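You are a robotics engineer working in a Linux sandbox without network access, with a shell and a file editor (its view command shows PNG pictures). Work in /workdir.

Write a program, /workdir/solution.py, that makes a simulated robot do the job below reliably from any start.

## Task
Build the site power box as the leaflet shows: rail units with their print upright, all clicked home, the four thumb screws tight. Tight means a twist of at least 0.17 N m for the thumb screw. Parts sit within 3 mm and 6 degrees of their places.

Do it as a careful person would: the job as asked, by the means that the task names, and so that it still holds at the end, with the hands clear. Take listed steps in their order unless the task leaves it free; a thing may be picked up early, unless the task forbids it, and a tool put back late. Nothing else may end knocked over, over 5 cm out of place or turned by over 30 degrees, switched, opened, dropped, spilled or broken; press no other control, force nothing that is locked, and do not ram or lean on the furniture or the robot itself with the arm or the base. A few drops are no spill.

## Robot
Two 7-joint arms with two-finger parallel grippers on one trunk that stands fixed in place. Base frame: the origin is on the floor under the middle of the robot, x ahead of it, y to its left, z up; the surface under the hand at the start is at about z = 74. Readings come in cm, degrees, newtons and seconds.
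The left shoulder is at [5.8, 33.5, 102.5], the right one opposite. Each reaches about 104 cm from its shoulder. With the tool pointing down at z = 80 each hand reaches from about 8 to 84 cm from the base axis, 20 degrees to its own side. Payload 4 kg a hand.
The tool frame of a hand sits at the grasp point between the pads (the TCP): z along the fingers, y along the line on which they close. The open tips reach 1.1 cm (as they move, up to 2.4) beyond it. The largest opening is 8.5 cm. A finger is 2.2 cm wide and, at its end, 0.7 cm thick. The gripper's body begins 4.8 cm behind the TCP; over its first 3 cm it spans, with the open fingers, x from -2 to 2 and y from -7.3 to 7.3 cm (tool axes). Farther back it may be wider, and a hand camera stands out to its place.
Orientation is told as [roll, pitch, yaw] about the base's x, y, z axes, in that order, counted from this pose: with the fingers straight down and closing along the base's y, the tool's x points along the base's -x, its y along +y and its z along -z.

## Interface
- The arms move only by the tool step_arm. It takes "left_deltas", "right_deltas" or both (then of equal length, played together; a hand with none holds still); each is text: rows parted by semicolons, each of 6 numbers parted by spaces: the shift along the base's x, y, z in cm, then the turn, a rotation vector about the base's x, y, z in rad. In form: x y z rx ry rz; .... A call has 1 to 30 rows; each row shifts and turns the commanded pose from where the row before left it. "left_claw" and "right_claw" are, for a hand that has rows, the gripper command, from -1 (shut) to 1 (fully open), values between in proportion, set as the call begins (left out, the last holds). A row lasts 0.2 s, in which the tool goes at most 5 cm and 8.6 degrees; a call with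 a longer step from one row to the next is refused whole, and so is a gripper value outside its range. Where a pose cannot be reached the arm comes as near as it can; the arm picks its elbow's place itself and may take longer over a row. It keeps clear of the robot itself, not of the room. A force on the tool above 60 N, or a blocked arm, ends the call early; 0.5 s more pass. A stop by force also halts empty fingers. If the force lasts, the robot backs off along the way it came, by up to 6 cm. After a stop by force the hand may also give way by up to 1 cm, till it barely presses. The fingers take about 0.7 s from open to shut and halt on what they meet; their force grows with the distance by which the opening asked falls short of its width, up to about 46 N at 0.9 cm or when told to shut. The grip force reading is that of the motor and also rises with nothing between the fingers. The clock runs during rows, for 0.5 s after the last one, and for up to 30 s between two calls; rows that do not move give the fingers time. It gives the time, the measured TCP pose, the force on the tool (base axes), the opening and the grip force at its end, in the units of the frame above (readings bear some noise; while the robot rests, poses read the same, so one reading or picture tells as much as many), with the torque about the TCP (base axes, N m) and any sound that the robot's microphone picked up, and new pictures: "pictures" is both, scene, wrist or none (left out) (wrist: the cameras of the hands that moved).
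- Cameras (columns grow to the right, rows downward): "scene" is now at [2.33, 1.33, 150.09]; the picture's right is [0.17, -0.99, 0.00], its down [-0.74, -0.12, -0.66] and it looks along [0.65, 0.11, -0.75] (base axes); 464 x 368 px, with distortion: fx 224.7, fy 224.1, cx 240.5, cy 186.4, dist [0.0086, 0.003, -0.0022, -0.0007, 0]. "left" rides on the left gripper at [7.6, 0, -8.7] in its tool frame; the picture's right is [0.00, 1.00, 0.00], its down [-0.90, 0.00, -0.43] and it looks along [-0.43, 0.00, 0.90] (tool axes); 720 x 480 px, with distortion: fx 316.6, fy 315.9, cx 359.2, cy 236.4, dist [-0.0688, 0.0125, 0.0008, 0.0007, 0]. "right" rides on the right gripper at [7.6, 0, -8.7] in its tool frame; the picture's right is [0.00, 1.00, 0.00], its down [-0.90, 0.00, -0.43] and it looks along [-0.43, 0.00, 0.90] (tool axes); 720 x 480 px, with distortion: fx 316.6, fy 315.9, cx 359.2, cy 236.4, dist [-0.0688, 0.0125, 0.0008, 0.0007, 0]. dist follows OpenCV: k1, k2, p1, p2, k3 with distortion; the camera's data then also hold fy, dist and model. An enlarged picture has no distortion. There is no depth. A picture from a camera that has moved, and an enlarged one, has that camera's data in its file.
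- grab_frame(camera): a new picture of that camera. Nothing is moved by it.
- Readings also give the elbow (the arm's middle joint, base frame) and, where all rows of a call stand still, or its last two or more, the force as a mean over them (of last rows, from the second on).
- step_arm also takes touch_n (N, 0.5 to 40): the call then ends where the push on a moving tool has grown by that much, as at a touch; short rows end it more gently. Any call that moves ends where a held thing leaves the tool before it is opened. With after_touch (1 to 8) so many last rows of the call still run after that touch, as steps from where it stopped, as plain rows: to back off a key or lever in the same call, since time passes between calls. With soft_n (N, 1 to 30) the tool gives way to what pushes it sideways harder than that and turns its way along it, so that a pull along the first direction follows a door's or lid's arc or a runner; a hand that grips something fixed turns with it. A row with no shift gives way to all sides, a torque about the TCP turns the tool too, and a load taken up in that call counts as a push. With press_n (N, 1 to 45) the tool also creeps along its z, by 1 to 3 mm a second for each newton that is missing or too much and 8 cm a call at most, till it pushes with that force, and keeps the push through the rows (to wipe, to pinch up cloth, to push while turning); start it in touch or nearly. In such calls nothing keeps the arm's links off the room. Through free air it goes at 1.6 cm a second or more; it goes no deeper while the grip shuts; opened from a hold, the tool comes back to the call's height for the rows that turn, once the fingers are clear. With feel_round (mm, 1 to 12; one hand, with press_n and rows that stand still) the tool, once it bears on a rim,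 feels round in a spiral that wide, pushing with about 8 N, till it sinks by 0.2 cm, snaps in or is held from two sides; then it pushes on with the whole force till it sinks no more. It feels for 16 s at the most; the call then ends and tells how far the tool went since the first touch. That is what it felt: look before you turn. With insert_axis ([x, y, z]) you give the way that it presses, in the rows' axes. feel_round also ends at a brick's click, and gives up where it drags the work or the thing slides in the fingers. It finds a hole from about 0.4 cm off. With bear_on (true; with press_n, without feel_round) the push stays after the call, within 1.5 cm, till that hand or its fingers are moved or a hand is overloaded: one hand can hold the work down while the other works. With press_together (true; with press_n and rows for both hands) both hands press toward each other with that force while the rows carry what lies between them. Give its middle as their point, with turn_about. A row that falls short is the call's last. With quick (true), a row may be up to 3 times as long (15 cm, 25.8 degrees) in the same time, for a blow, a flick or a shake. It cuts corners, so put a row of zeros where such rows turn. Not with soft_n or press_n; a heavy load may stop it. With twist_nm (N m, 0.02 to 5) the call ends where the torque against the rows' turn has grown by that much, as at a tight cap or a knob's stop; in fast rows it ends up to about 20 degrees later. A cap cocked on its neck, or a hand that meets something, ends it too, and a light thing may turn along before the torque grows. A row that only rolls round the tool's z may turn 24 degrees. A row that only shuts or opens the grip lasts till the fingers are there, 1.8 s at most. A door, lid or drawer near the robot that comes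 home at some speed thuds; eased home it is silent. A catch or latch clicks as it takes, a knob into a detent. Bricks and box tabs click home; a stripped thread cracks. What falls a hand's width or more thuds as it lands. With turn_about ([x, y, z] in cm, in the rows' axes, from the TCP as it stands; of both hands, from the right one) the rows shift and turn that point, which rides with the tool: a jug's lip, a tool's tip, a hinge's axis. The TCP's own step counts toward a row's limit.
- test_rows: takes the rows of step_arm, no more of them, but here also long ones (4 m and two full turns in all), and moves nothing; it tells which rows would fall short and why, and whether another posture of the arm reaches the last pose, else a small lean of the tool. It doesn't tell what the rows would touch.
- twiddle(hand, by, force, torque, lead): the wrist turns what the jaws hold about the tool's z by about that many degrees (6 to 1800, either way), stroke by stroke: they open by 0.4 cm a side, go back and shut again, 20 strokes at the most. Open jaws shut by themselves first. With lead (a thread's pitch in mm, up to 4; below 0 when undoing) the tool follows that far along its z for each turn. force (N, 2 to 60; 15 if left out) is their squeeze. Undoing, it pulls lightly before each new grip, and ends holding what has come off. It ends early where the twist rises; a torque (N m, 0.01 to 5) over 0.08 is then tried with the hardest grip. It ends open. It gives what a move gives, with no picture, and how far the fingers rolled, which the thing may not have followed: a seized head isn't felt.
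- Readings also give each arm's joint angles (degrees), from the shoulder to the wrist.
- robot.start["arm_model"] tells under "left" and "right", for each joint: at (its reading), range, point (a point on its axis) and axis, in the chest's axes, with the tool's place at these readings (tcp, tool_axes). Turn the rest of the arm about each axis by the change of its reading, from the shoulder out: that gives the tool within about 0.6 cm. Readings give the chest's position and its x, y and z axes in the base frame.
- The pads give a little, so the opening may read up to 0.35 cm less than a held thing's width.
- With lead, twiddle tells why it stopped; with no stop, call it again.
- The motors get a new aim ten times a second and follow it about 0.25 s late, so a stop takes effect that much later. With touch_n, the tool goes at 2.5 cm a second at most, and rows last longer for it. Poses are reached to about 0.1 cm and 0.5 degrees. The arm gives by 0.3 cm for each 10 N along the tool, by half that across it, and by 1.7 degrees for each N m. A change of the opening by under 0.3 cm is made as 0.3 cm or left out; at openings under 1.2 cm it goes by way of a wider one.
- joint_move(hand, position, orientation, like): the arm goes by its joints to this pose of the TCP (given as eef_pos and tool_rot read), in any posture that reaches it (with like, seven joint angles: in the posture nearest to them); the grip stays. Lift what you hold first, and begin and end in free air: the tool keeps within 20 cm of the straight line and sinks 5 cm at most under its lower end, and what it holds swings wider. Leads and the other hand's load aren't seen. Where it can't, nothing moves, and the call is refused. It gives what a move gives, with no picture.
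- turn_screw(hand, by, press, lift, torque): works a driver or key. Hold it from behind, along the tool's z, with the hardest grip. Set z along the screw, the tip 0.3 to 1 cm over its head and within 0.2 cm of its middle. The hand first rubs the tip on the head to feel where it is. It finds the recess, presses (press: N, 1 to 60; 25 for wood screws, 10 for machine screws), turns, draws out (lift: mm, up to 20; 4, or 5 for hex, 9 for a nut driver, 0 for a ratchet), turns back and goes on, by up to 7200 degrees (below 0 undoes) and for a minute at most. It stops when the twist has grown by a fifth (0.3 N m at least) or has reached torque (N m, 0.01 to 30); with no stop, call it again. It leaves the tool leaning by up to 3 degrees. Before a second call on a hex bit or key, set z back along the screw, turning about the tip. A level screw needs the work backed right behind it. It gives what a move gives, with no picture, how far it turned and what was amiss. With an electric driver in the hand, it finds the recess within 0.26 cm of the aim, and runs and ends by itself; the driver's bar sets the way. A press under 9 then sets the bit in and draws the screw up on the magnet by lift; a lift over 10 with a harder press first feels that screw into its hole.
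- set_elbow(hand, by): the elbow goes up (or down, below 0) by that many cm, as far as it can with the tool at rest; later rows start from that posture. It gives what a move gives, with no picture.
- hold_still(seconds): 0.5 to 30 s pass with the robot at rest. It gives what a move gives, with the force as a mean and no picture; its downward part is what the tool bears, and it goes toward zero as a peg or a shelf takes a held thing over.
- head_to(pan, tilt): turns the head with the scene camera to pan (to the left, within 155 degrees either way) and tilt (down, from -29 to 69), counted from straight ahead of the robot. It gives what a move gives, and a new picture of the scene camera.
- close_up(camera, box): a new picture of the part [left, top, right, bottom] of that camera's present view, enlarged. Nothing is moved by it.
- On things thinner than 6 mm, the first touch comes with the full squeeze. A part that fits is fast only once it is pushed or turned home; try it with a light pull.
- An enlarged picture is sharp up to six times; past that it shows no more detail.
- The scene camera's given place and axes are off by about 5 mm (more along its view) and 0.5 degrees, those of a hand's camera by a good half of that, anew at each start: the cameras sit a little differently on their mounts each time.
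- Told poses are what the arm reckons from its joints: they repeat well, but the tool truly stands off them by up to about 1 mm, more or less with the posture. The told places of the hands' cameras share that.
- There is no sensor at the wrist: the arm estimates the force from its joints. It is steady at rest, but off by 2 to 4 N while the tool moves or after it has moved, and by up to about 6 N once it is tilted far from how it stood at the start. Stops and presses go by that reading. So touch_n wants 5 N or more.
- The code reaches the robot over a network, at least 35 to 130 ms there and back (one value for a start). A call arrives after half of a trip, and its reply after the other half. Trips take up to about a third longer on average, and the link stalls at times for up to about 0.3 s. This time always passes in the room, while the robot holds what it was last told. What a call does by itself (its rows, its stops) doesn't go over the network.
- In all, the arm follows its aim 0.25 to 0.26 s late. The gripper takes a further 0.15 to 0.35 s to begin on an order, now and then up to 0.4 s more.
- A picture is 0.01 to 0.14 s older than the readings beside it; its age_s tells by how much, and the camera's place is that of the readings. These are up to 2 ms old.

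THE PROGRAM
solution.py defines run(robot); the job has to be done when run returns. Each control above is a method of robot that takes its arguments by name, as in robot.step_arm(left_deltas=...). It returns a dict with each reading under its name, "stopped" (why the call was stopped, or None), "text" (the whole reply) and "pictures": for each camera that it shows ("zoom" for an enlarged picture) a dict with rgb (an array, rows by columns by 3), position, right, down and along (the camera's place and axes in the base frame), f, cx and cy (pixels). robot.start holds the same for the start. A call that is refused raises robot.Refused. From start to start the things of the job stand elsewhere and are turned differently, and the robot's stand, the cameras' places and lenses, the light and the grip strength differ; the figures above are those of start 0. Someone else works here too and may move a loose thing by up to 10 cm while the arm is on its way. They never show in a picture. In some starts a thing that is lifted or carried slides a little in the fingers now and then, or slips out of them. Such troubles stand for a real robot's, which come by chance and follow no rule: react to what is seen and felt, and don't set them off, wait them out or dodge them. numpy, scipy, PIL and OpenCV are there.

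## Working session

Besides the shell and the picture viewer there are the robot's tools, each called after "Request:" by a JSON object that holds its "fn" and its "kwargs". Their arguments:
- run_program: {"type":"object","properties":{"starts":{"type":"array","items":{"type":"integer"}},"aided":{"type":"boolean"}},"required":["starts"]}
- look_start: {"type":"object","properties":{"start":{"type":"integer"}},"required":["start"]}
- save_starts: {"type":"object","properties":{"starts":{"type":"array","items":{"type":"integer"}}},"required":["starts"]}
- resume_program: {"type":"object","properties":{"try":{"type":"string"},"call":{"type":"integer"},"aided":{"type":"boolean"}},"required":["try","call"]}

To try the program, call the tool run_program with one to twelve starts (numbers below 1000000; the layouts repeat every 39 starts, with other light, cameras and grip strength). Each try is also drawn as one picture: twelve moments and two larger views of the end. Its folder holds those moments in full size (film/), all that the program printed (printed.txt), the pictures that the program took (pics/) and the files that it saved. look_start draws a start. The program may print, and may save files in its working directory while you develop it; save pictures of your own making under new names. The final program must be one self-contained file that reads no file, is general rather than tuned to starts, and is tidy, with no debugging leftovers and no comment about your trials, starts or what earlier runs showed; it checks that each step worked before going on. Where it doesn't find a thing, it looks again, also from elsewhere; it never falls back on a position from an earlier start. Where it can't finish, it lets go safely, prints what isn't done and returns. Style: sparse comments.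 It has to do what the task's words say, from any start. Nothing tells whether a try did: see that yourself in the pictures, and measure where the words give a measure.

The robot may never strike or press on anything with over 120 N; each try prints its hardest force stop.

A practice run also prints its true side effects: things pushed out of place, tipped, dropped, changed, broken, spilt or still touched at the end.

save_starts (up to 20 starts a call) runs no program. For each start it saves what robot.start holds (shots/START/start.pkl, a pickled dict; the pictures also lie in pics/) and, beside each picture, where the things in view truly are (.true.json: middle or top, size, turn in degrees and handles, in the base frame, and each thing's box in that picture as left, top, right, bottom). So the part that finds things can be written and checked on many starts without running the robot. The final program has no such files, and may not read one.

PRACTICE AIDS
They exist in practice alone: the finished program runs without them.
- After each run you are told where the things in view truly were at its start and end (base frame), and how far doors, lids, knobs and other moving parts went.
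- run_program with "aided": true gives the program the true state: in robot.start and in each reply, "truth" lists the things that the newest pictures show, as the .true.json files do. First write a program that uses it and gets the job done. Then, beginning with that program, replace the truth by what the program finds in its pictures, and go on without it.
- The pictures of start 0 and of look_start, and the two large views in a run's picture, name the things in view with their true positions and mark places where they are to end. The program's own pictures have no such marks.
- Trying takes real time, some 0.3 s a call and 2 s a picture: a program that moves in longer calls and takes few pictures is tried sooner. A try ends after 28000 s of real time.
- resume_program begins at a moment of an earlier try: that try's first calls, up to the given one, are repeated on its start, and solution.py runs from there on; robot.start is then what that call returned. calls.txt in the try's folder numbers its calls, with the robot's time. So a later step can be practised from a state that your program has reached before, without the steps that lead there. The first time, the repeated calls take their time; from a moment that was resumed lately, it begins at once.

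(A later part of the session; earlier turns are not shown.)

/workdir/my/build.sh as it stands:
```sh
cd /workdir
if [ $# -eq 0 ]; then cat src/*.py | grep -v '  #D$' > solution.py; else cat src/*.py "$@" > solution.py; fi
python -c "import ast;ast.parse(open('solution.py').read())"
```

```bash
cd /workdir && bash my/build.sh && cmp solution.py my/solution_clean_052.py && echo same && wc -l src/*.py && cat src/60_job.py
```

```text
same
   112 src/00_head.py
    61 src/05_col.py
   121 src/10_shape.py
   287 src/15_parts.py
   445 src/20_sight.py
   230 src/30_scene.py
   151 src/35_room.py
   270 src/40_arm.py
   314 src/50_plan.py
   459 src/60_job.py
  2450 total


# ---------------------------------------------------------------- the job

AHEAD, AT_HAND = (150, 10, 570, 290), (70, 10, 650, 397)
WIDE_VIEWS = [(-19, 16), (-19, 45), (7, 45), (7, 16)]
CLOSE_VIEWS = [(-22, 11), (-22, 32), (-22, 53), (0, 53), (0, 32), (0, 11), (20, 11), (20, 32), (20, 53)]
ROUND_VIEWS = [(40, range(90, 271, 30), (0, 25, 45)), (33, (100, 115, 130), (45,)), (33, (230, 245, 260), (45,))]
CLICKING = RAIL_UNITS + OUTLETS + [WINDOW]
TIGHT = 0.22


class Job:
    def __init__(self, robot):
        readings = dict(robot.start)
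        self.arms = [Arm(robot, name, readings) for name in HANDS]
        self.scene = Scene(table_middle(robot.start["pictures"]["scene"]))
        self.active = self.arms[0]

    def park(self, arm):
        arm.travel(pose((36, 48 * arm.kinematics.side, 105), turn("z", 180) @ DOWN), self.scene.relief(), opening=WIDEST)

    def use(self, arm):
        if self.active is not arm:
            self.park(self.active)
        self.active = arm

    # ------------------------------------------------------------ looking

    def overlook(self, point, far, arms=None, yaws=range(90, 271, 30), leans=(0, 25, 45)):
        """A picture of a point from far cm away, or None if there is no way there."""
        choices = []
        for arm in arms or self.arms:
            turns = pose(rotation=(turn("z", yaws)[:, None] @ turn("y", leans) @ DOWN).reshape(-1, 3, 3))
            cameras = turns @ arm.mount
            tools = pose(point - far * cameras[:, :3, :3] @ unit(np.array([0, -0.27, 1])) - cameras[:, :3, 3]) @ turns
            costs = arm.kinematics.strain(tools) + angle(arm.aim, tools) / 90 + 3 * (arm is not self.active)
            choices.append((costs.min(), arm, tools[costs.argmin()]))
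        cost, arm, tool = min(choices, key=lambda choice: choice[0])
        if np.isfinite(cost):
            with suppress(Failed):
                self.use(arm)
                arm.travel(tool, self.scene.relief(), opening=WIDEST)
                return arm.picture(AHEAD)

    def sweep(self, arm, views, far):
        """Pictures of the arm's half of the table, one by one."""
        for x, y in views:
            place = np.r_[self.scene.table + (x, y * arm.kinematics.side), TABLE_Z]
            picture = self.overlook(place, far, [arm], [180], [25]) or self.overlook(place, far - 3, [arm])
            if picture:
                yield picture

    def survey(self):
        scene, pictures = self.scene, []
        for arm in self.arms:
            arm.line(raised(arm.aim, max(0, 105 - arm.aim[2, 3])), opening=WIDEST)
        for arm in self.arms[::-1]:
            own = list(self.sweep(arm, WIDE_VIEWS, 48))
            own += filter(None, [self.overlook(np.r_[scene.table - (9, 0), TABLE_Z], 36, [arm], [yaw]) for yaw in (115, 245)])
            arm.camera.balance(own)
            pictures += own
        scene.align(pictures)
        scene.search(pictures, LARGE, single=True)
        calibrate(pictures, scene.known, [])
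        scene.find_leaflet(pictures)
        scene.search(pictures)
        calibrate(pictures, [t for t in scene.known if t.kind not in (LEAFLET, WINDOW, SCREW, BUSBAR)], [])
        if scene.lost:
            self.recover([place for picture in pictures for place in scene.strangers(picture)])

    def rescan(self, place, wanted=()):
        """Looks at a place from above and, if one of the wanted things is missing or may have fallen, from two sides."""
        scene, pictures, focus, unsure = self.scene, [], place, wanted
        for far, yaws, leans in ROUND_VIEWS:
            if unsure and len(pictures) == 1:
                focus = scene.trace(unsure[0], pictures, place) if unsure[0].pose is None else unsure[0].centre
            if (unsure or not pictures) and (picture := self.overlook(np.r_[focus[:2], TABLE_Z + 2], far, None, yaws, leans)):
                pictures.append(picture)
                scene.recheck(pictures)
                scene.search(pictures, levels=[SURE])
                unsure = [thing for thing in wanted if thing.kind.holds and (thing.pose is None or thing.former is None)]
        if pictures:
            for thing in unsure:
                scene.hunt(thing, pictures, focus)
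            scene.confirm(pictures[0], place)
            scene.search(pictures, levels=[CONVINCING] * 2)

    def recover(self, suspects=()):
        """Looks for lost things: where they were and at unexplained places, then all over the table and in the case."""
        scene, tried = self.scene, []
        for _ in range(3):
            for thing in scene.lost:
                if thing.pose is None and thing.last is not None:
                    place, thing.last = thing.last, None
                    self.rescan(place, [thing])
        for place in suspects:
            if scene.lost and all(np.linalg.norm(place - other) > 8 for other in tried):
                tried.append(place)
                self.rescan(place)
        for arm in sorted(self.arms, key=lambda arm: arm is not self.active):
            views = self.sweep(arm, CLOSE_VIEWS, 36)
            while scene.lost and (picture := next(views, None)):
                scene.recheck([picture])
                scene.search([picture])
                tried += scene.strangers(picture)
        for place in [t.centre for t in scene.known if t is scene.case] + tried[:6]:
            if scene.lost:
                self.rescan(place, scene.lost)
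        for thing in scene.lost:
            thing.last = None

    def find(self, kind):
        """The loose things of a kind; those astray come before the others."""
        scene = self.scene
        if any(t.last is not None for t in scene.lost) or not {kind, CASE} <= {t.kind for t in scene.known}:
            self.recover()
        for wanted in (CASE, kind):
            if not any(t.kind is wanted for t in scene.known):
                raise Failed(f"the {wanted.name} is not to be seen")
        things = [t for t in scene.known if t.kind is kind]
        return [t for t in things if t.astray] or things

    def look(self, arm, focus, slides=SLIDES[:1]):
        """Checks the surroundings of a point from where the hand is; returns the places near it that are unexplained."""
        scene, picture = self.scene, arm.picture(AT_HAND, shadow=1.0)
        carried = self.check_hold(arm, picture, slides) if arm.held else []
        scene.confirm(picture, focus, carried)
        return [place for place in scene.strangers(picture, carried) if np.linalg.norm((place - focus)[:2]) < 10]

    def check_hold(self, arm, picture, slides):
        """Measures how the thing lies in the fingers."""
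        thing, others, pads = arm.held, self.scene.parts(), backed(arm.tool, 1 - fingertip(arm.gap))
        if arm.emptied:
            raise Failed(f"the {thing.kind.name} slipped")
        thing.pose = arm.tool @ arm.hold
        if refit(thing, [picture], others, IN_HAND, SLID, pads, slides) < BELIED * thing.kind.plainness:
            refit(thing, [picture], others, IN_HAND, SLID, pads, SLIDES)
        thing.merit = judge(thing, [picture], others)  #D
        thing.oriented = thing.oriented or upright(thing.pose) and orient(thing, [picture], others)
        arm.hold = inv(arm.tool) @ thing.pose
        return thing.parts

    def approach(self, kind, seat):
        """Plans a move and checks it from close by until it holds."""
        scene, move, seen, examined = self.scene, None, None, False
        for attempt in range(7):
            things = self.find(kind)
            move = next_move(scene, self.arms, [move.thing] if move and move.thing in things else things, seat, move)
            arm, thing, view, before = move.arm, move.thing, move.viewpoint, move.thing.pose
            if seen is thing and arm is self.active and (attempt > 3 or distance(arm.aim, view) < 8 and angle(arm.aim, view) < 35):
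                return move
            with move.shunned_on_failure():
                self.use(arm)
                arm.travel(view, self.scene.relief(), glide(view, move.tool), WIDEST)
            odd = self.look(arm, thing.centre)
            seen = thing if all(t.last is None for t in scene.lost) else None
            if seen and not examined and (odd or move.anchor is not None and not thing.oriented):
                self.rescan(odd[0] if odd else thing.centre)
                seen, examined = None, True
            elif seen and attempt > 1 and distance(before, thing.pose) < 0.3 and angle(before, thing.pose) < 4:
                return move
        raise Failed(f"the {kind.name} could not be made out")

    # ------------------------------------------------------------ handling

    def take(self, move):
        arm, thing, grasp, tool = move.arm, move.thing, move.grasp, move.tool
        way = [pose(2.5 * along_pads(tool)) @ tool] * bool(along_pads(tool)[2] < 1) + [tool]
        arm.travel(way[0], self.scene.relief(), way, grasp.opening)
        if not all(arm.lower(at, 12, 0.3) for at in way):
            raise Failed(f"the fingers met something at the {thing.kind.name}")
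        arm.grip(0.0)
        if thing.kind is SCREW and SCREW_HEAD < arm.gap < grasp.width:
            grasp = grasp._replace(width=round(arm.gap, 1))
        if not -grasp.slack < arm.gap - grasp.width < 0.25:
            arm.grip(grasp.opening)
            arm.line(raised(way[0], 2))
            self.scene.lose(thing, gone=True)
            raise Failed(f"the fingers did not close on the {thing.kind.name}")
        arm.held, arm.hold, arm.grasp, arm.clicks = thing, inv(grasp.tool), grasp, 0
        self.scene.things.remove(thing)

    def lift_out(self, arm):
        """Raises a thing that may turn in the fingers clear of all that is under it, and sees how it hangs."""
        height = max(self.scene.relief().lacking(arm.aim, arm.bulk, 3), 0) + 1
        arm.free(glide(arm.aim, arm.within_reach(raised(arm.aim, height)), 1.0))
        self.look(arm, arm.tool[:3, 3], SLIDES)

    def hand_over(self, giver):
        """Passes a busbar that is held edgeways to the other hand, which can stand it up."""
        taker = next(arm for arm in self.arms if arm is not giver)
        place, grasp = meeting(self.scene, giver, taker)
        self.hover(Move(0, giver.held, giver, giver.grasp, place))
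        tool = giver.tool @ giver.hold @ grasp.tool
        try:
            taker.travel(backed(tool, 6), self.scene.relief(), [tool], grasp.opening)
            if taker.lower(tool, 12, 0.3):
                taker.grip(0.0)
            if abs(taker.gap - grasp.width) > 0.3:
                taker.grip(grasp.opening)
                taker.line(backed(tool, 6))
                raise Failed("the busbar could not be handed over")
        except Failed:
            self.park(taker)
            raise
        taker.held, taker.hold, taker.grasp = giver.held, inv(grasp.tool), grasp
        giver.held, self.active = None, taker
        giver.grip(giver.grasp.opening)
        giver.line(backed(giver.aim, 8))
        self.park(giver)

    def drag(self, move):
        arm, thing, tool = move.arm, move.thing, move.tool
        shift = move.goal @ inv(thing.pose)
        arm.travel(tool, self.scene.relief(), [shift @ tool], 0.0)
        arm.lower(raised(tool, -0.6), 7, 0)
        if abs(arm.tool[2, 3] - tool[2, 3]) < 0.4:
            pressing = raised(arm.aim, -0.25)
            arm.run([pressing] + glide(pressing, shift @ pressing, 0.6))
            thing.pose = move.goal
        arm.line(raised(arm.aim, 2.5), 0.6)
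        thing.handled += 1
        thing.toppled += thing.upended
        self.scene.lose(thing, gone=thing.upended)

    def release(self, arm):
        thing = arm.held
        thing.pose = arm.tool @ arm.hold
        arm.grip(arm.grasp.opening)
        arm.held, out = None, along_pads(arm.aim)
        arm.line(pose(2.5 * out / max(out[2], 0.5)) @ arm.aim, 1.25)
        return thing

    def leave(self, thing, astray=False):
        """Enters a thing that the hand has let go of among those that lie about."""
        self.scene.things.append(thing)
        thing.astray, thing.trust, thing.handled = astray, 1, thing.handled + 1
        if astray or thing.kind.at_rest(thing.pose):
            thing.put(thing.pose)
        else:
            self.scene.lose(thing, gone=True)

    def hover(self, move, slides=SLIDES[:1]):
        """Lifts the held thing, brings it straight over its place and returns the tool's pose at that place."""
        arm, scene = move.arm, self.scene
        arm.free(glide(arm.aim, raised(arm.aim, 1.5), 0.75))
        for _ in range(3):
            arm.travel(move.goal @ inv(arm.hold), scene.relief())
            self.look(arm, move.goal[:3, 3], slides)
            if move.anchor is not None and move.anchor.pose is None:
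                raise Failed("the case has moved")
            tool = move.goal @ inv(arm.hold)
            above = raised(tool, arm.aim[2, 3] - tool[2, 3])
            if distance(above, arm.aim) < 1 and angle(above, arm.aim) < 6:
                break
        planned = move.goal @ arm.grasp.tool
        slid = distance(tool, planned) > 0.5 or angle(tool, planned) > 5
        if slid and not has_room(tool[None], arm.grasp.width, arm.grasp.opening, scene.relief(), 0.4)[0]:
            raise Failed(f"the {move.thing.kind.name} has slid in the fingers")
        arm.free(glide(arm.aim, above))
        return tool

    def set_down(self, move):
        arm = move.arm
        tool = self.hover(move)
        arm.lower(raised(tool, -0.15), 10, 0.8)
        if arm.emptied:
            raise Failed(f"the {move.thing.kind.name} slipped")
        if distance(arm.tool, tool) > 1.25:
            self.scene.block(move.goal)
            raise Failed(f"the {move.thing.kind.name} could not be set down")
        self.leave(self.release(arm))

    def gauge(self, arm, tool):
        """Touches the cover beside the hole with the screw's tip; returns the tool's pose at the hole, corrected by what was felt."""
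        case, relief = self.scene.case.pose, self.scene.relief()
        inward = -np.sign(apply(inv(case), (tool @ arm.hold)[:3, 3]))
        spots = pose(np.array([(1.1, 0, 0), (0.8, 0.8, 0), (0, 1.1, 0)]) * inward @ case[:3, :3].T) @ raised(tool, SCREW_SINK)
        spot = spots[np.argmin(relief.lacking(spots, np.vstack(hand_points(SCREW_HEAD, SCREW_HEAD)[:2]), 1))]
        arm.free(glide(arm.aim, raised(spot, arm.aim[2, 3] - spot[2, 3])))
        arm.lower(raised(spot, 0.9), 10, 0.3)
        arm.lower(raised(spot, -1.0), 10, 0, 0.15)
        error = arm.tool[2, 3] - spot[2, 3]
        log("  gauge %.2f" % error)  #D
        if arm.emptied or abs(error) > 0.85:
            raise Failed("the thumb screw has slid in the fingers")
        return raised(tool, error)

    def feel_in(self, arm, tool, radius):
        """Lowers the held thing at its place, then at spots around that, until it sinks in."""
        kind = arm.held.kind
        allowed, depth, step, stretch = 0.7 if kind in RAIL_UNITS + OUTLETS else 0.32, 1.5, 2.0, 1
        if kind is SCREW:
            tool, allowed, depth, step, stretch = self.gauge(arm, tool), 0.18, 0.7, 0.15, 2
        across = unit(tool[:3, 1] * (1, 1, 0))
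        ring = turn("z", [0, 180, 60, 240, 120, 300])[:, :2, 0] @ [stretch * np.cross(across, Z), across]
        for aside in [0 * X, *(radius * ring)]:
            spot = pose(aside) @ tool
            if aside.any() or kind is SCREW:
                arm.free([raised(arm.aim, 0.6), raised(spot, arm.aim[2, 3] + 0.6 - spot[2, 3])])
            sunk = arm.lower(raised(spot, -depth), 10, depth + allowed, step)
            log("  proud %.2f" % (arm.tool[2, 3] - tool[2, 3]))  #D
            if arm.emptied:
                raise Failed(f"the {kind.name} slipped")
            if sunk:
                return arm.tool[2, 3] - tool[2, 3] > -0.6 * depth
        return False

    def press_home(self, arm):
        """Presses the held part down; one that should click and does not is pressed harder and tried with a light pull."""
        kind = arm.held.kind
        if kind not in (SCREW, COVER):
            arm.line(raised(arm.aim, -5), 1.0, touch_n=40)
        if kind not in CLICKING or arm.clicks > 0:
            return True
        rest = arm.aim
        arm.run(glide(rest, raised(rest, -1.5), 0.3) + [raised(rest, -1.5), rest])
        if arm.clicks > 0 or arm.line(raised(rest, 1), 0.25, touch_n=7)["stopped"]:
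            arm.line(rest)
            return True
        return False

    def seat(self, move):
        arm, thing, kind = move.arm, move.thing, move.thing.kind
        twins = move.goal @ kind.same
        home = kind in CLICKING and np.any((distance(twins, thing.pose) < 0.5) & (angle(twins, thing.pose) < 5)) and self.press_home(arm)
        for radius, slides, along in ((0.15, SLIDES[:1], 0), (0.3, SLIDES, 0.25), (0.2, SLIDES, -0.25)):
            # The window's ends do not show in the hand, so it is also tried further along.
            trial = move._replace(place=move.place @ pose(along * X * (kind is WINDOW)))
            home = home or self.feel_in(arm, self.hover(trial, slides), radius) and self.press_home(arm)
        if not home:
            raise Failed(f"the {kind.name} does not go into its place")
        self.release(arm)

    def run_down(self, arm, stroke):
        """Turns a screw with the full grip: first past the length of its thread, then until two slow twists in a row meet the torque."""
        step, met = angle(stroke[0], stroke[1]), 0
        for turned in np.arange(0, 2 * SCREW_TURN, step * (len(stroke) - 1)):
            arm.grip(0.0)
            if abs(arm.gap - SCREW_HEAD) > 0.4:
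                raise Failed("the fingers did not close on the thumb screw")
            slow = round(22 / step) if turned > SCREW_TURN + 90 else 0
            met = met + 1 if slow and "torque" in (arm.line(stroke[slow], 1.7, twist_nm=TIGHT)["stopped"] or "") else 0
            if met == 2:
                return
            arm.free(glide(arm.aim, stroke[slow]) * met + stroke[slow + 1:])
            arm.grip(SCREW_HEAD + 1)
            arm.free(stroke[-2::-1])
        raise Failed("a thumb screw does not tighten")

    def tighten(self, screw, seat):
        scene = self.scene
        arm, stroke = best_stroke(scene, sorted(self.arms, key=lambda arm: arm is not self.active), screw, seat)
        log("NOTE stroke", arm.name, len(stroke), tilt(stroke[0]).round())  #D
        self.use(arm)
        arm.travel(arm.within_reach(standoff(scene.case.pose @ stroke[0])), scene.relief(), scene.case.pose @ stroke, WIDEST)
        self.look(arm, screw.centre)
        if not self.standing([screw], seat):
            raise Failed("a thumb screw does not stand in its hole")
        stroke = list(scene.case.pose @ stroke)
        arm.travel(stroke[0], scene.relief(), stroke, SCREW_HEAD + 1)
        try:
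            if not arm.lower(stroke[0], 12, 0.3):
                raise Failed("the fingers met something at the thumb screw")
            self.run_down(arm, stroke)
        finally:
            arm.grip(SCREW_HEAD + 1)
            arm.line(raised(arm.aim, 3))
        scene.things.remove(screw)

    def standing(self, screws, seat):
        """The screw that stands in a seat, if any."""
        case = self.scene.case.pose
        return next((s for s in screws if case is not None and s.pose is not None and upright(s.pose) and distance(s.pose, case @ seat) < 0.9), None)

    def let_go(self):
        """Frees the hand: sets down what it holds, also if that has turned in the fingers, or notes where it fell."""
        arm, scene = self.active, self.scene
        for attempt in range(4):
            if arm.emptied:
                thing, arm.held = arm.held, None
                if arm.gap > 0.4:
                    arm.lower(raised(arm.aim, TABLE_Z - arm.aim[2, 3]), 10, 0)
                    arm.grip(min(arm.gap + 1, WIDEST))
                thing.pose = pose(np.clip(arm.trail[:3, 3] - arm.tool[:3, 3], -4, 4)) @ arm.tool @ arm.hold
                scene.things.append(thing)
                scene.lose(thing, gone=True)
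                thing.shunned = []
                arm.line(arm.within_reach(raised(arm.aim, 7)))
            with suppress(Exception):
                if arm.held and attempt < 3:
                    self.set_down(Planner(scene, self.arms, arm.held, None, leeway=0.1).stow(arm))
                elif arm.held:
                    arm.lower(raised(arm.aim, TABLE_Z - arm.aim[2, 3]), 10, 0)
                    self.leave(self.release(arm))

    def advance(self, kind, seat):
        """One move toward fitting a part; tells whether it is fitted."""
        things = self.find(kind)
        if kind is SCREW and (screw := self.standing(things, seat)):
            self.tighten(screw, seat)
            return True
        move = self.approach(kind, raised(seat, SCREW_TRAVEL * (kind is SCREW)))
        if not move.grasp.width:
            self.drag(move)
            return False
        with move.shunned_on_failure():
            self.take(move)
            if move.place is None:
                self.lift_out(move.arm)
                if kind is BUSBAR and move.grasp.width - move.grasp.slack > 2:
                    self.hand_over(move.arm)
                self.let_go()
                move.thing.shunned += [(move.arm, move.grasp.family)] * (move.thing.pose is None)
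            elif move.anchor is None:
                self.set_down(move)
            else:
                self.seat(move)
        if move.anchor is not None and kind is SCREW:
            move.thing.pose = move.goal
            self.leave(move.thing, astray=True)
        return move.anchor is not None and kind is not SCREW

    def fit_part(self, kind, seat):
        """Works on a part until it is fitted; after every second mishap it takes a fresh look at the part and the case."""
        scene, troubles = self.scene, []
        for _ in range(18):
            try:
                if self.advance(kind, seat):
                    return scene.case.seated.append((kind, seat))
            except Exception as failure:
                log("FAILED", failure, "" if isinstance(failure, Failed) else traceback.format_exc())  #D
                print(f"Mishap while fitting the {kind.name}: {failure}.")
                troubles.append(str(failure))
                self.let_go()
                if troubles.count(troubles[-1]) > 4:
                    break
                if len(troubles) % 2 == 0 and not scene.lost:
                    for place in [t.centre for t in scene.known if t.kind in (kind, CASE)]:
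                        self.rescan(place)
        raise Failed(troubles[-1] if troubles else f"the {kind.name} could not be brought to its place")

    def undone(self):
        return [f"{kind.name} not {'tight' if kind is SCREW else 'fitted'}" for kind, _ in STEPS[len(self.scene.case.seated):]]


def run(robot):
    job = Job(robot)
    try:
        job.survey()
        for kind, place in STEPS:
            job.fit_part(kind, pose(place))
    except Exception as failure:
        print(f"Stopped: {failure}.")
    for arm in job.arms:
        with suppress(Failed):
            job.park(arm)
    print("Not done: " + ", ".join(job.undone()) if job.undone() else "The power box is built.")
```

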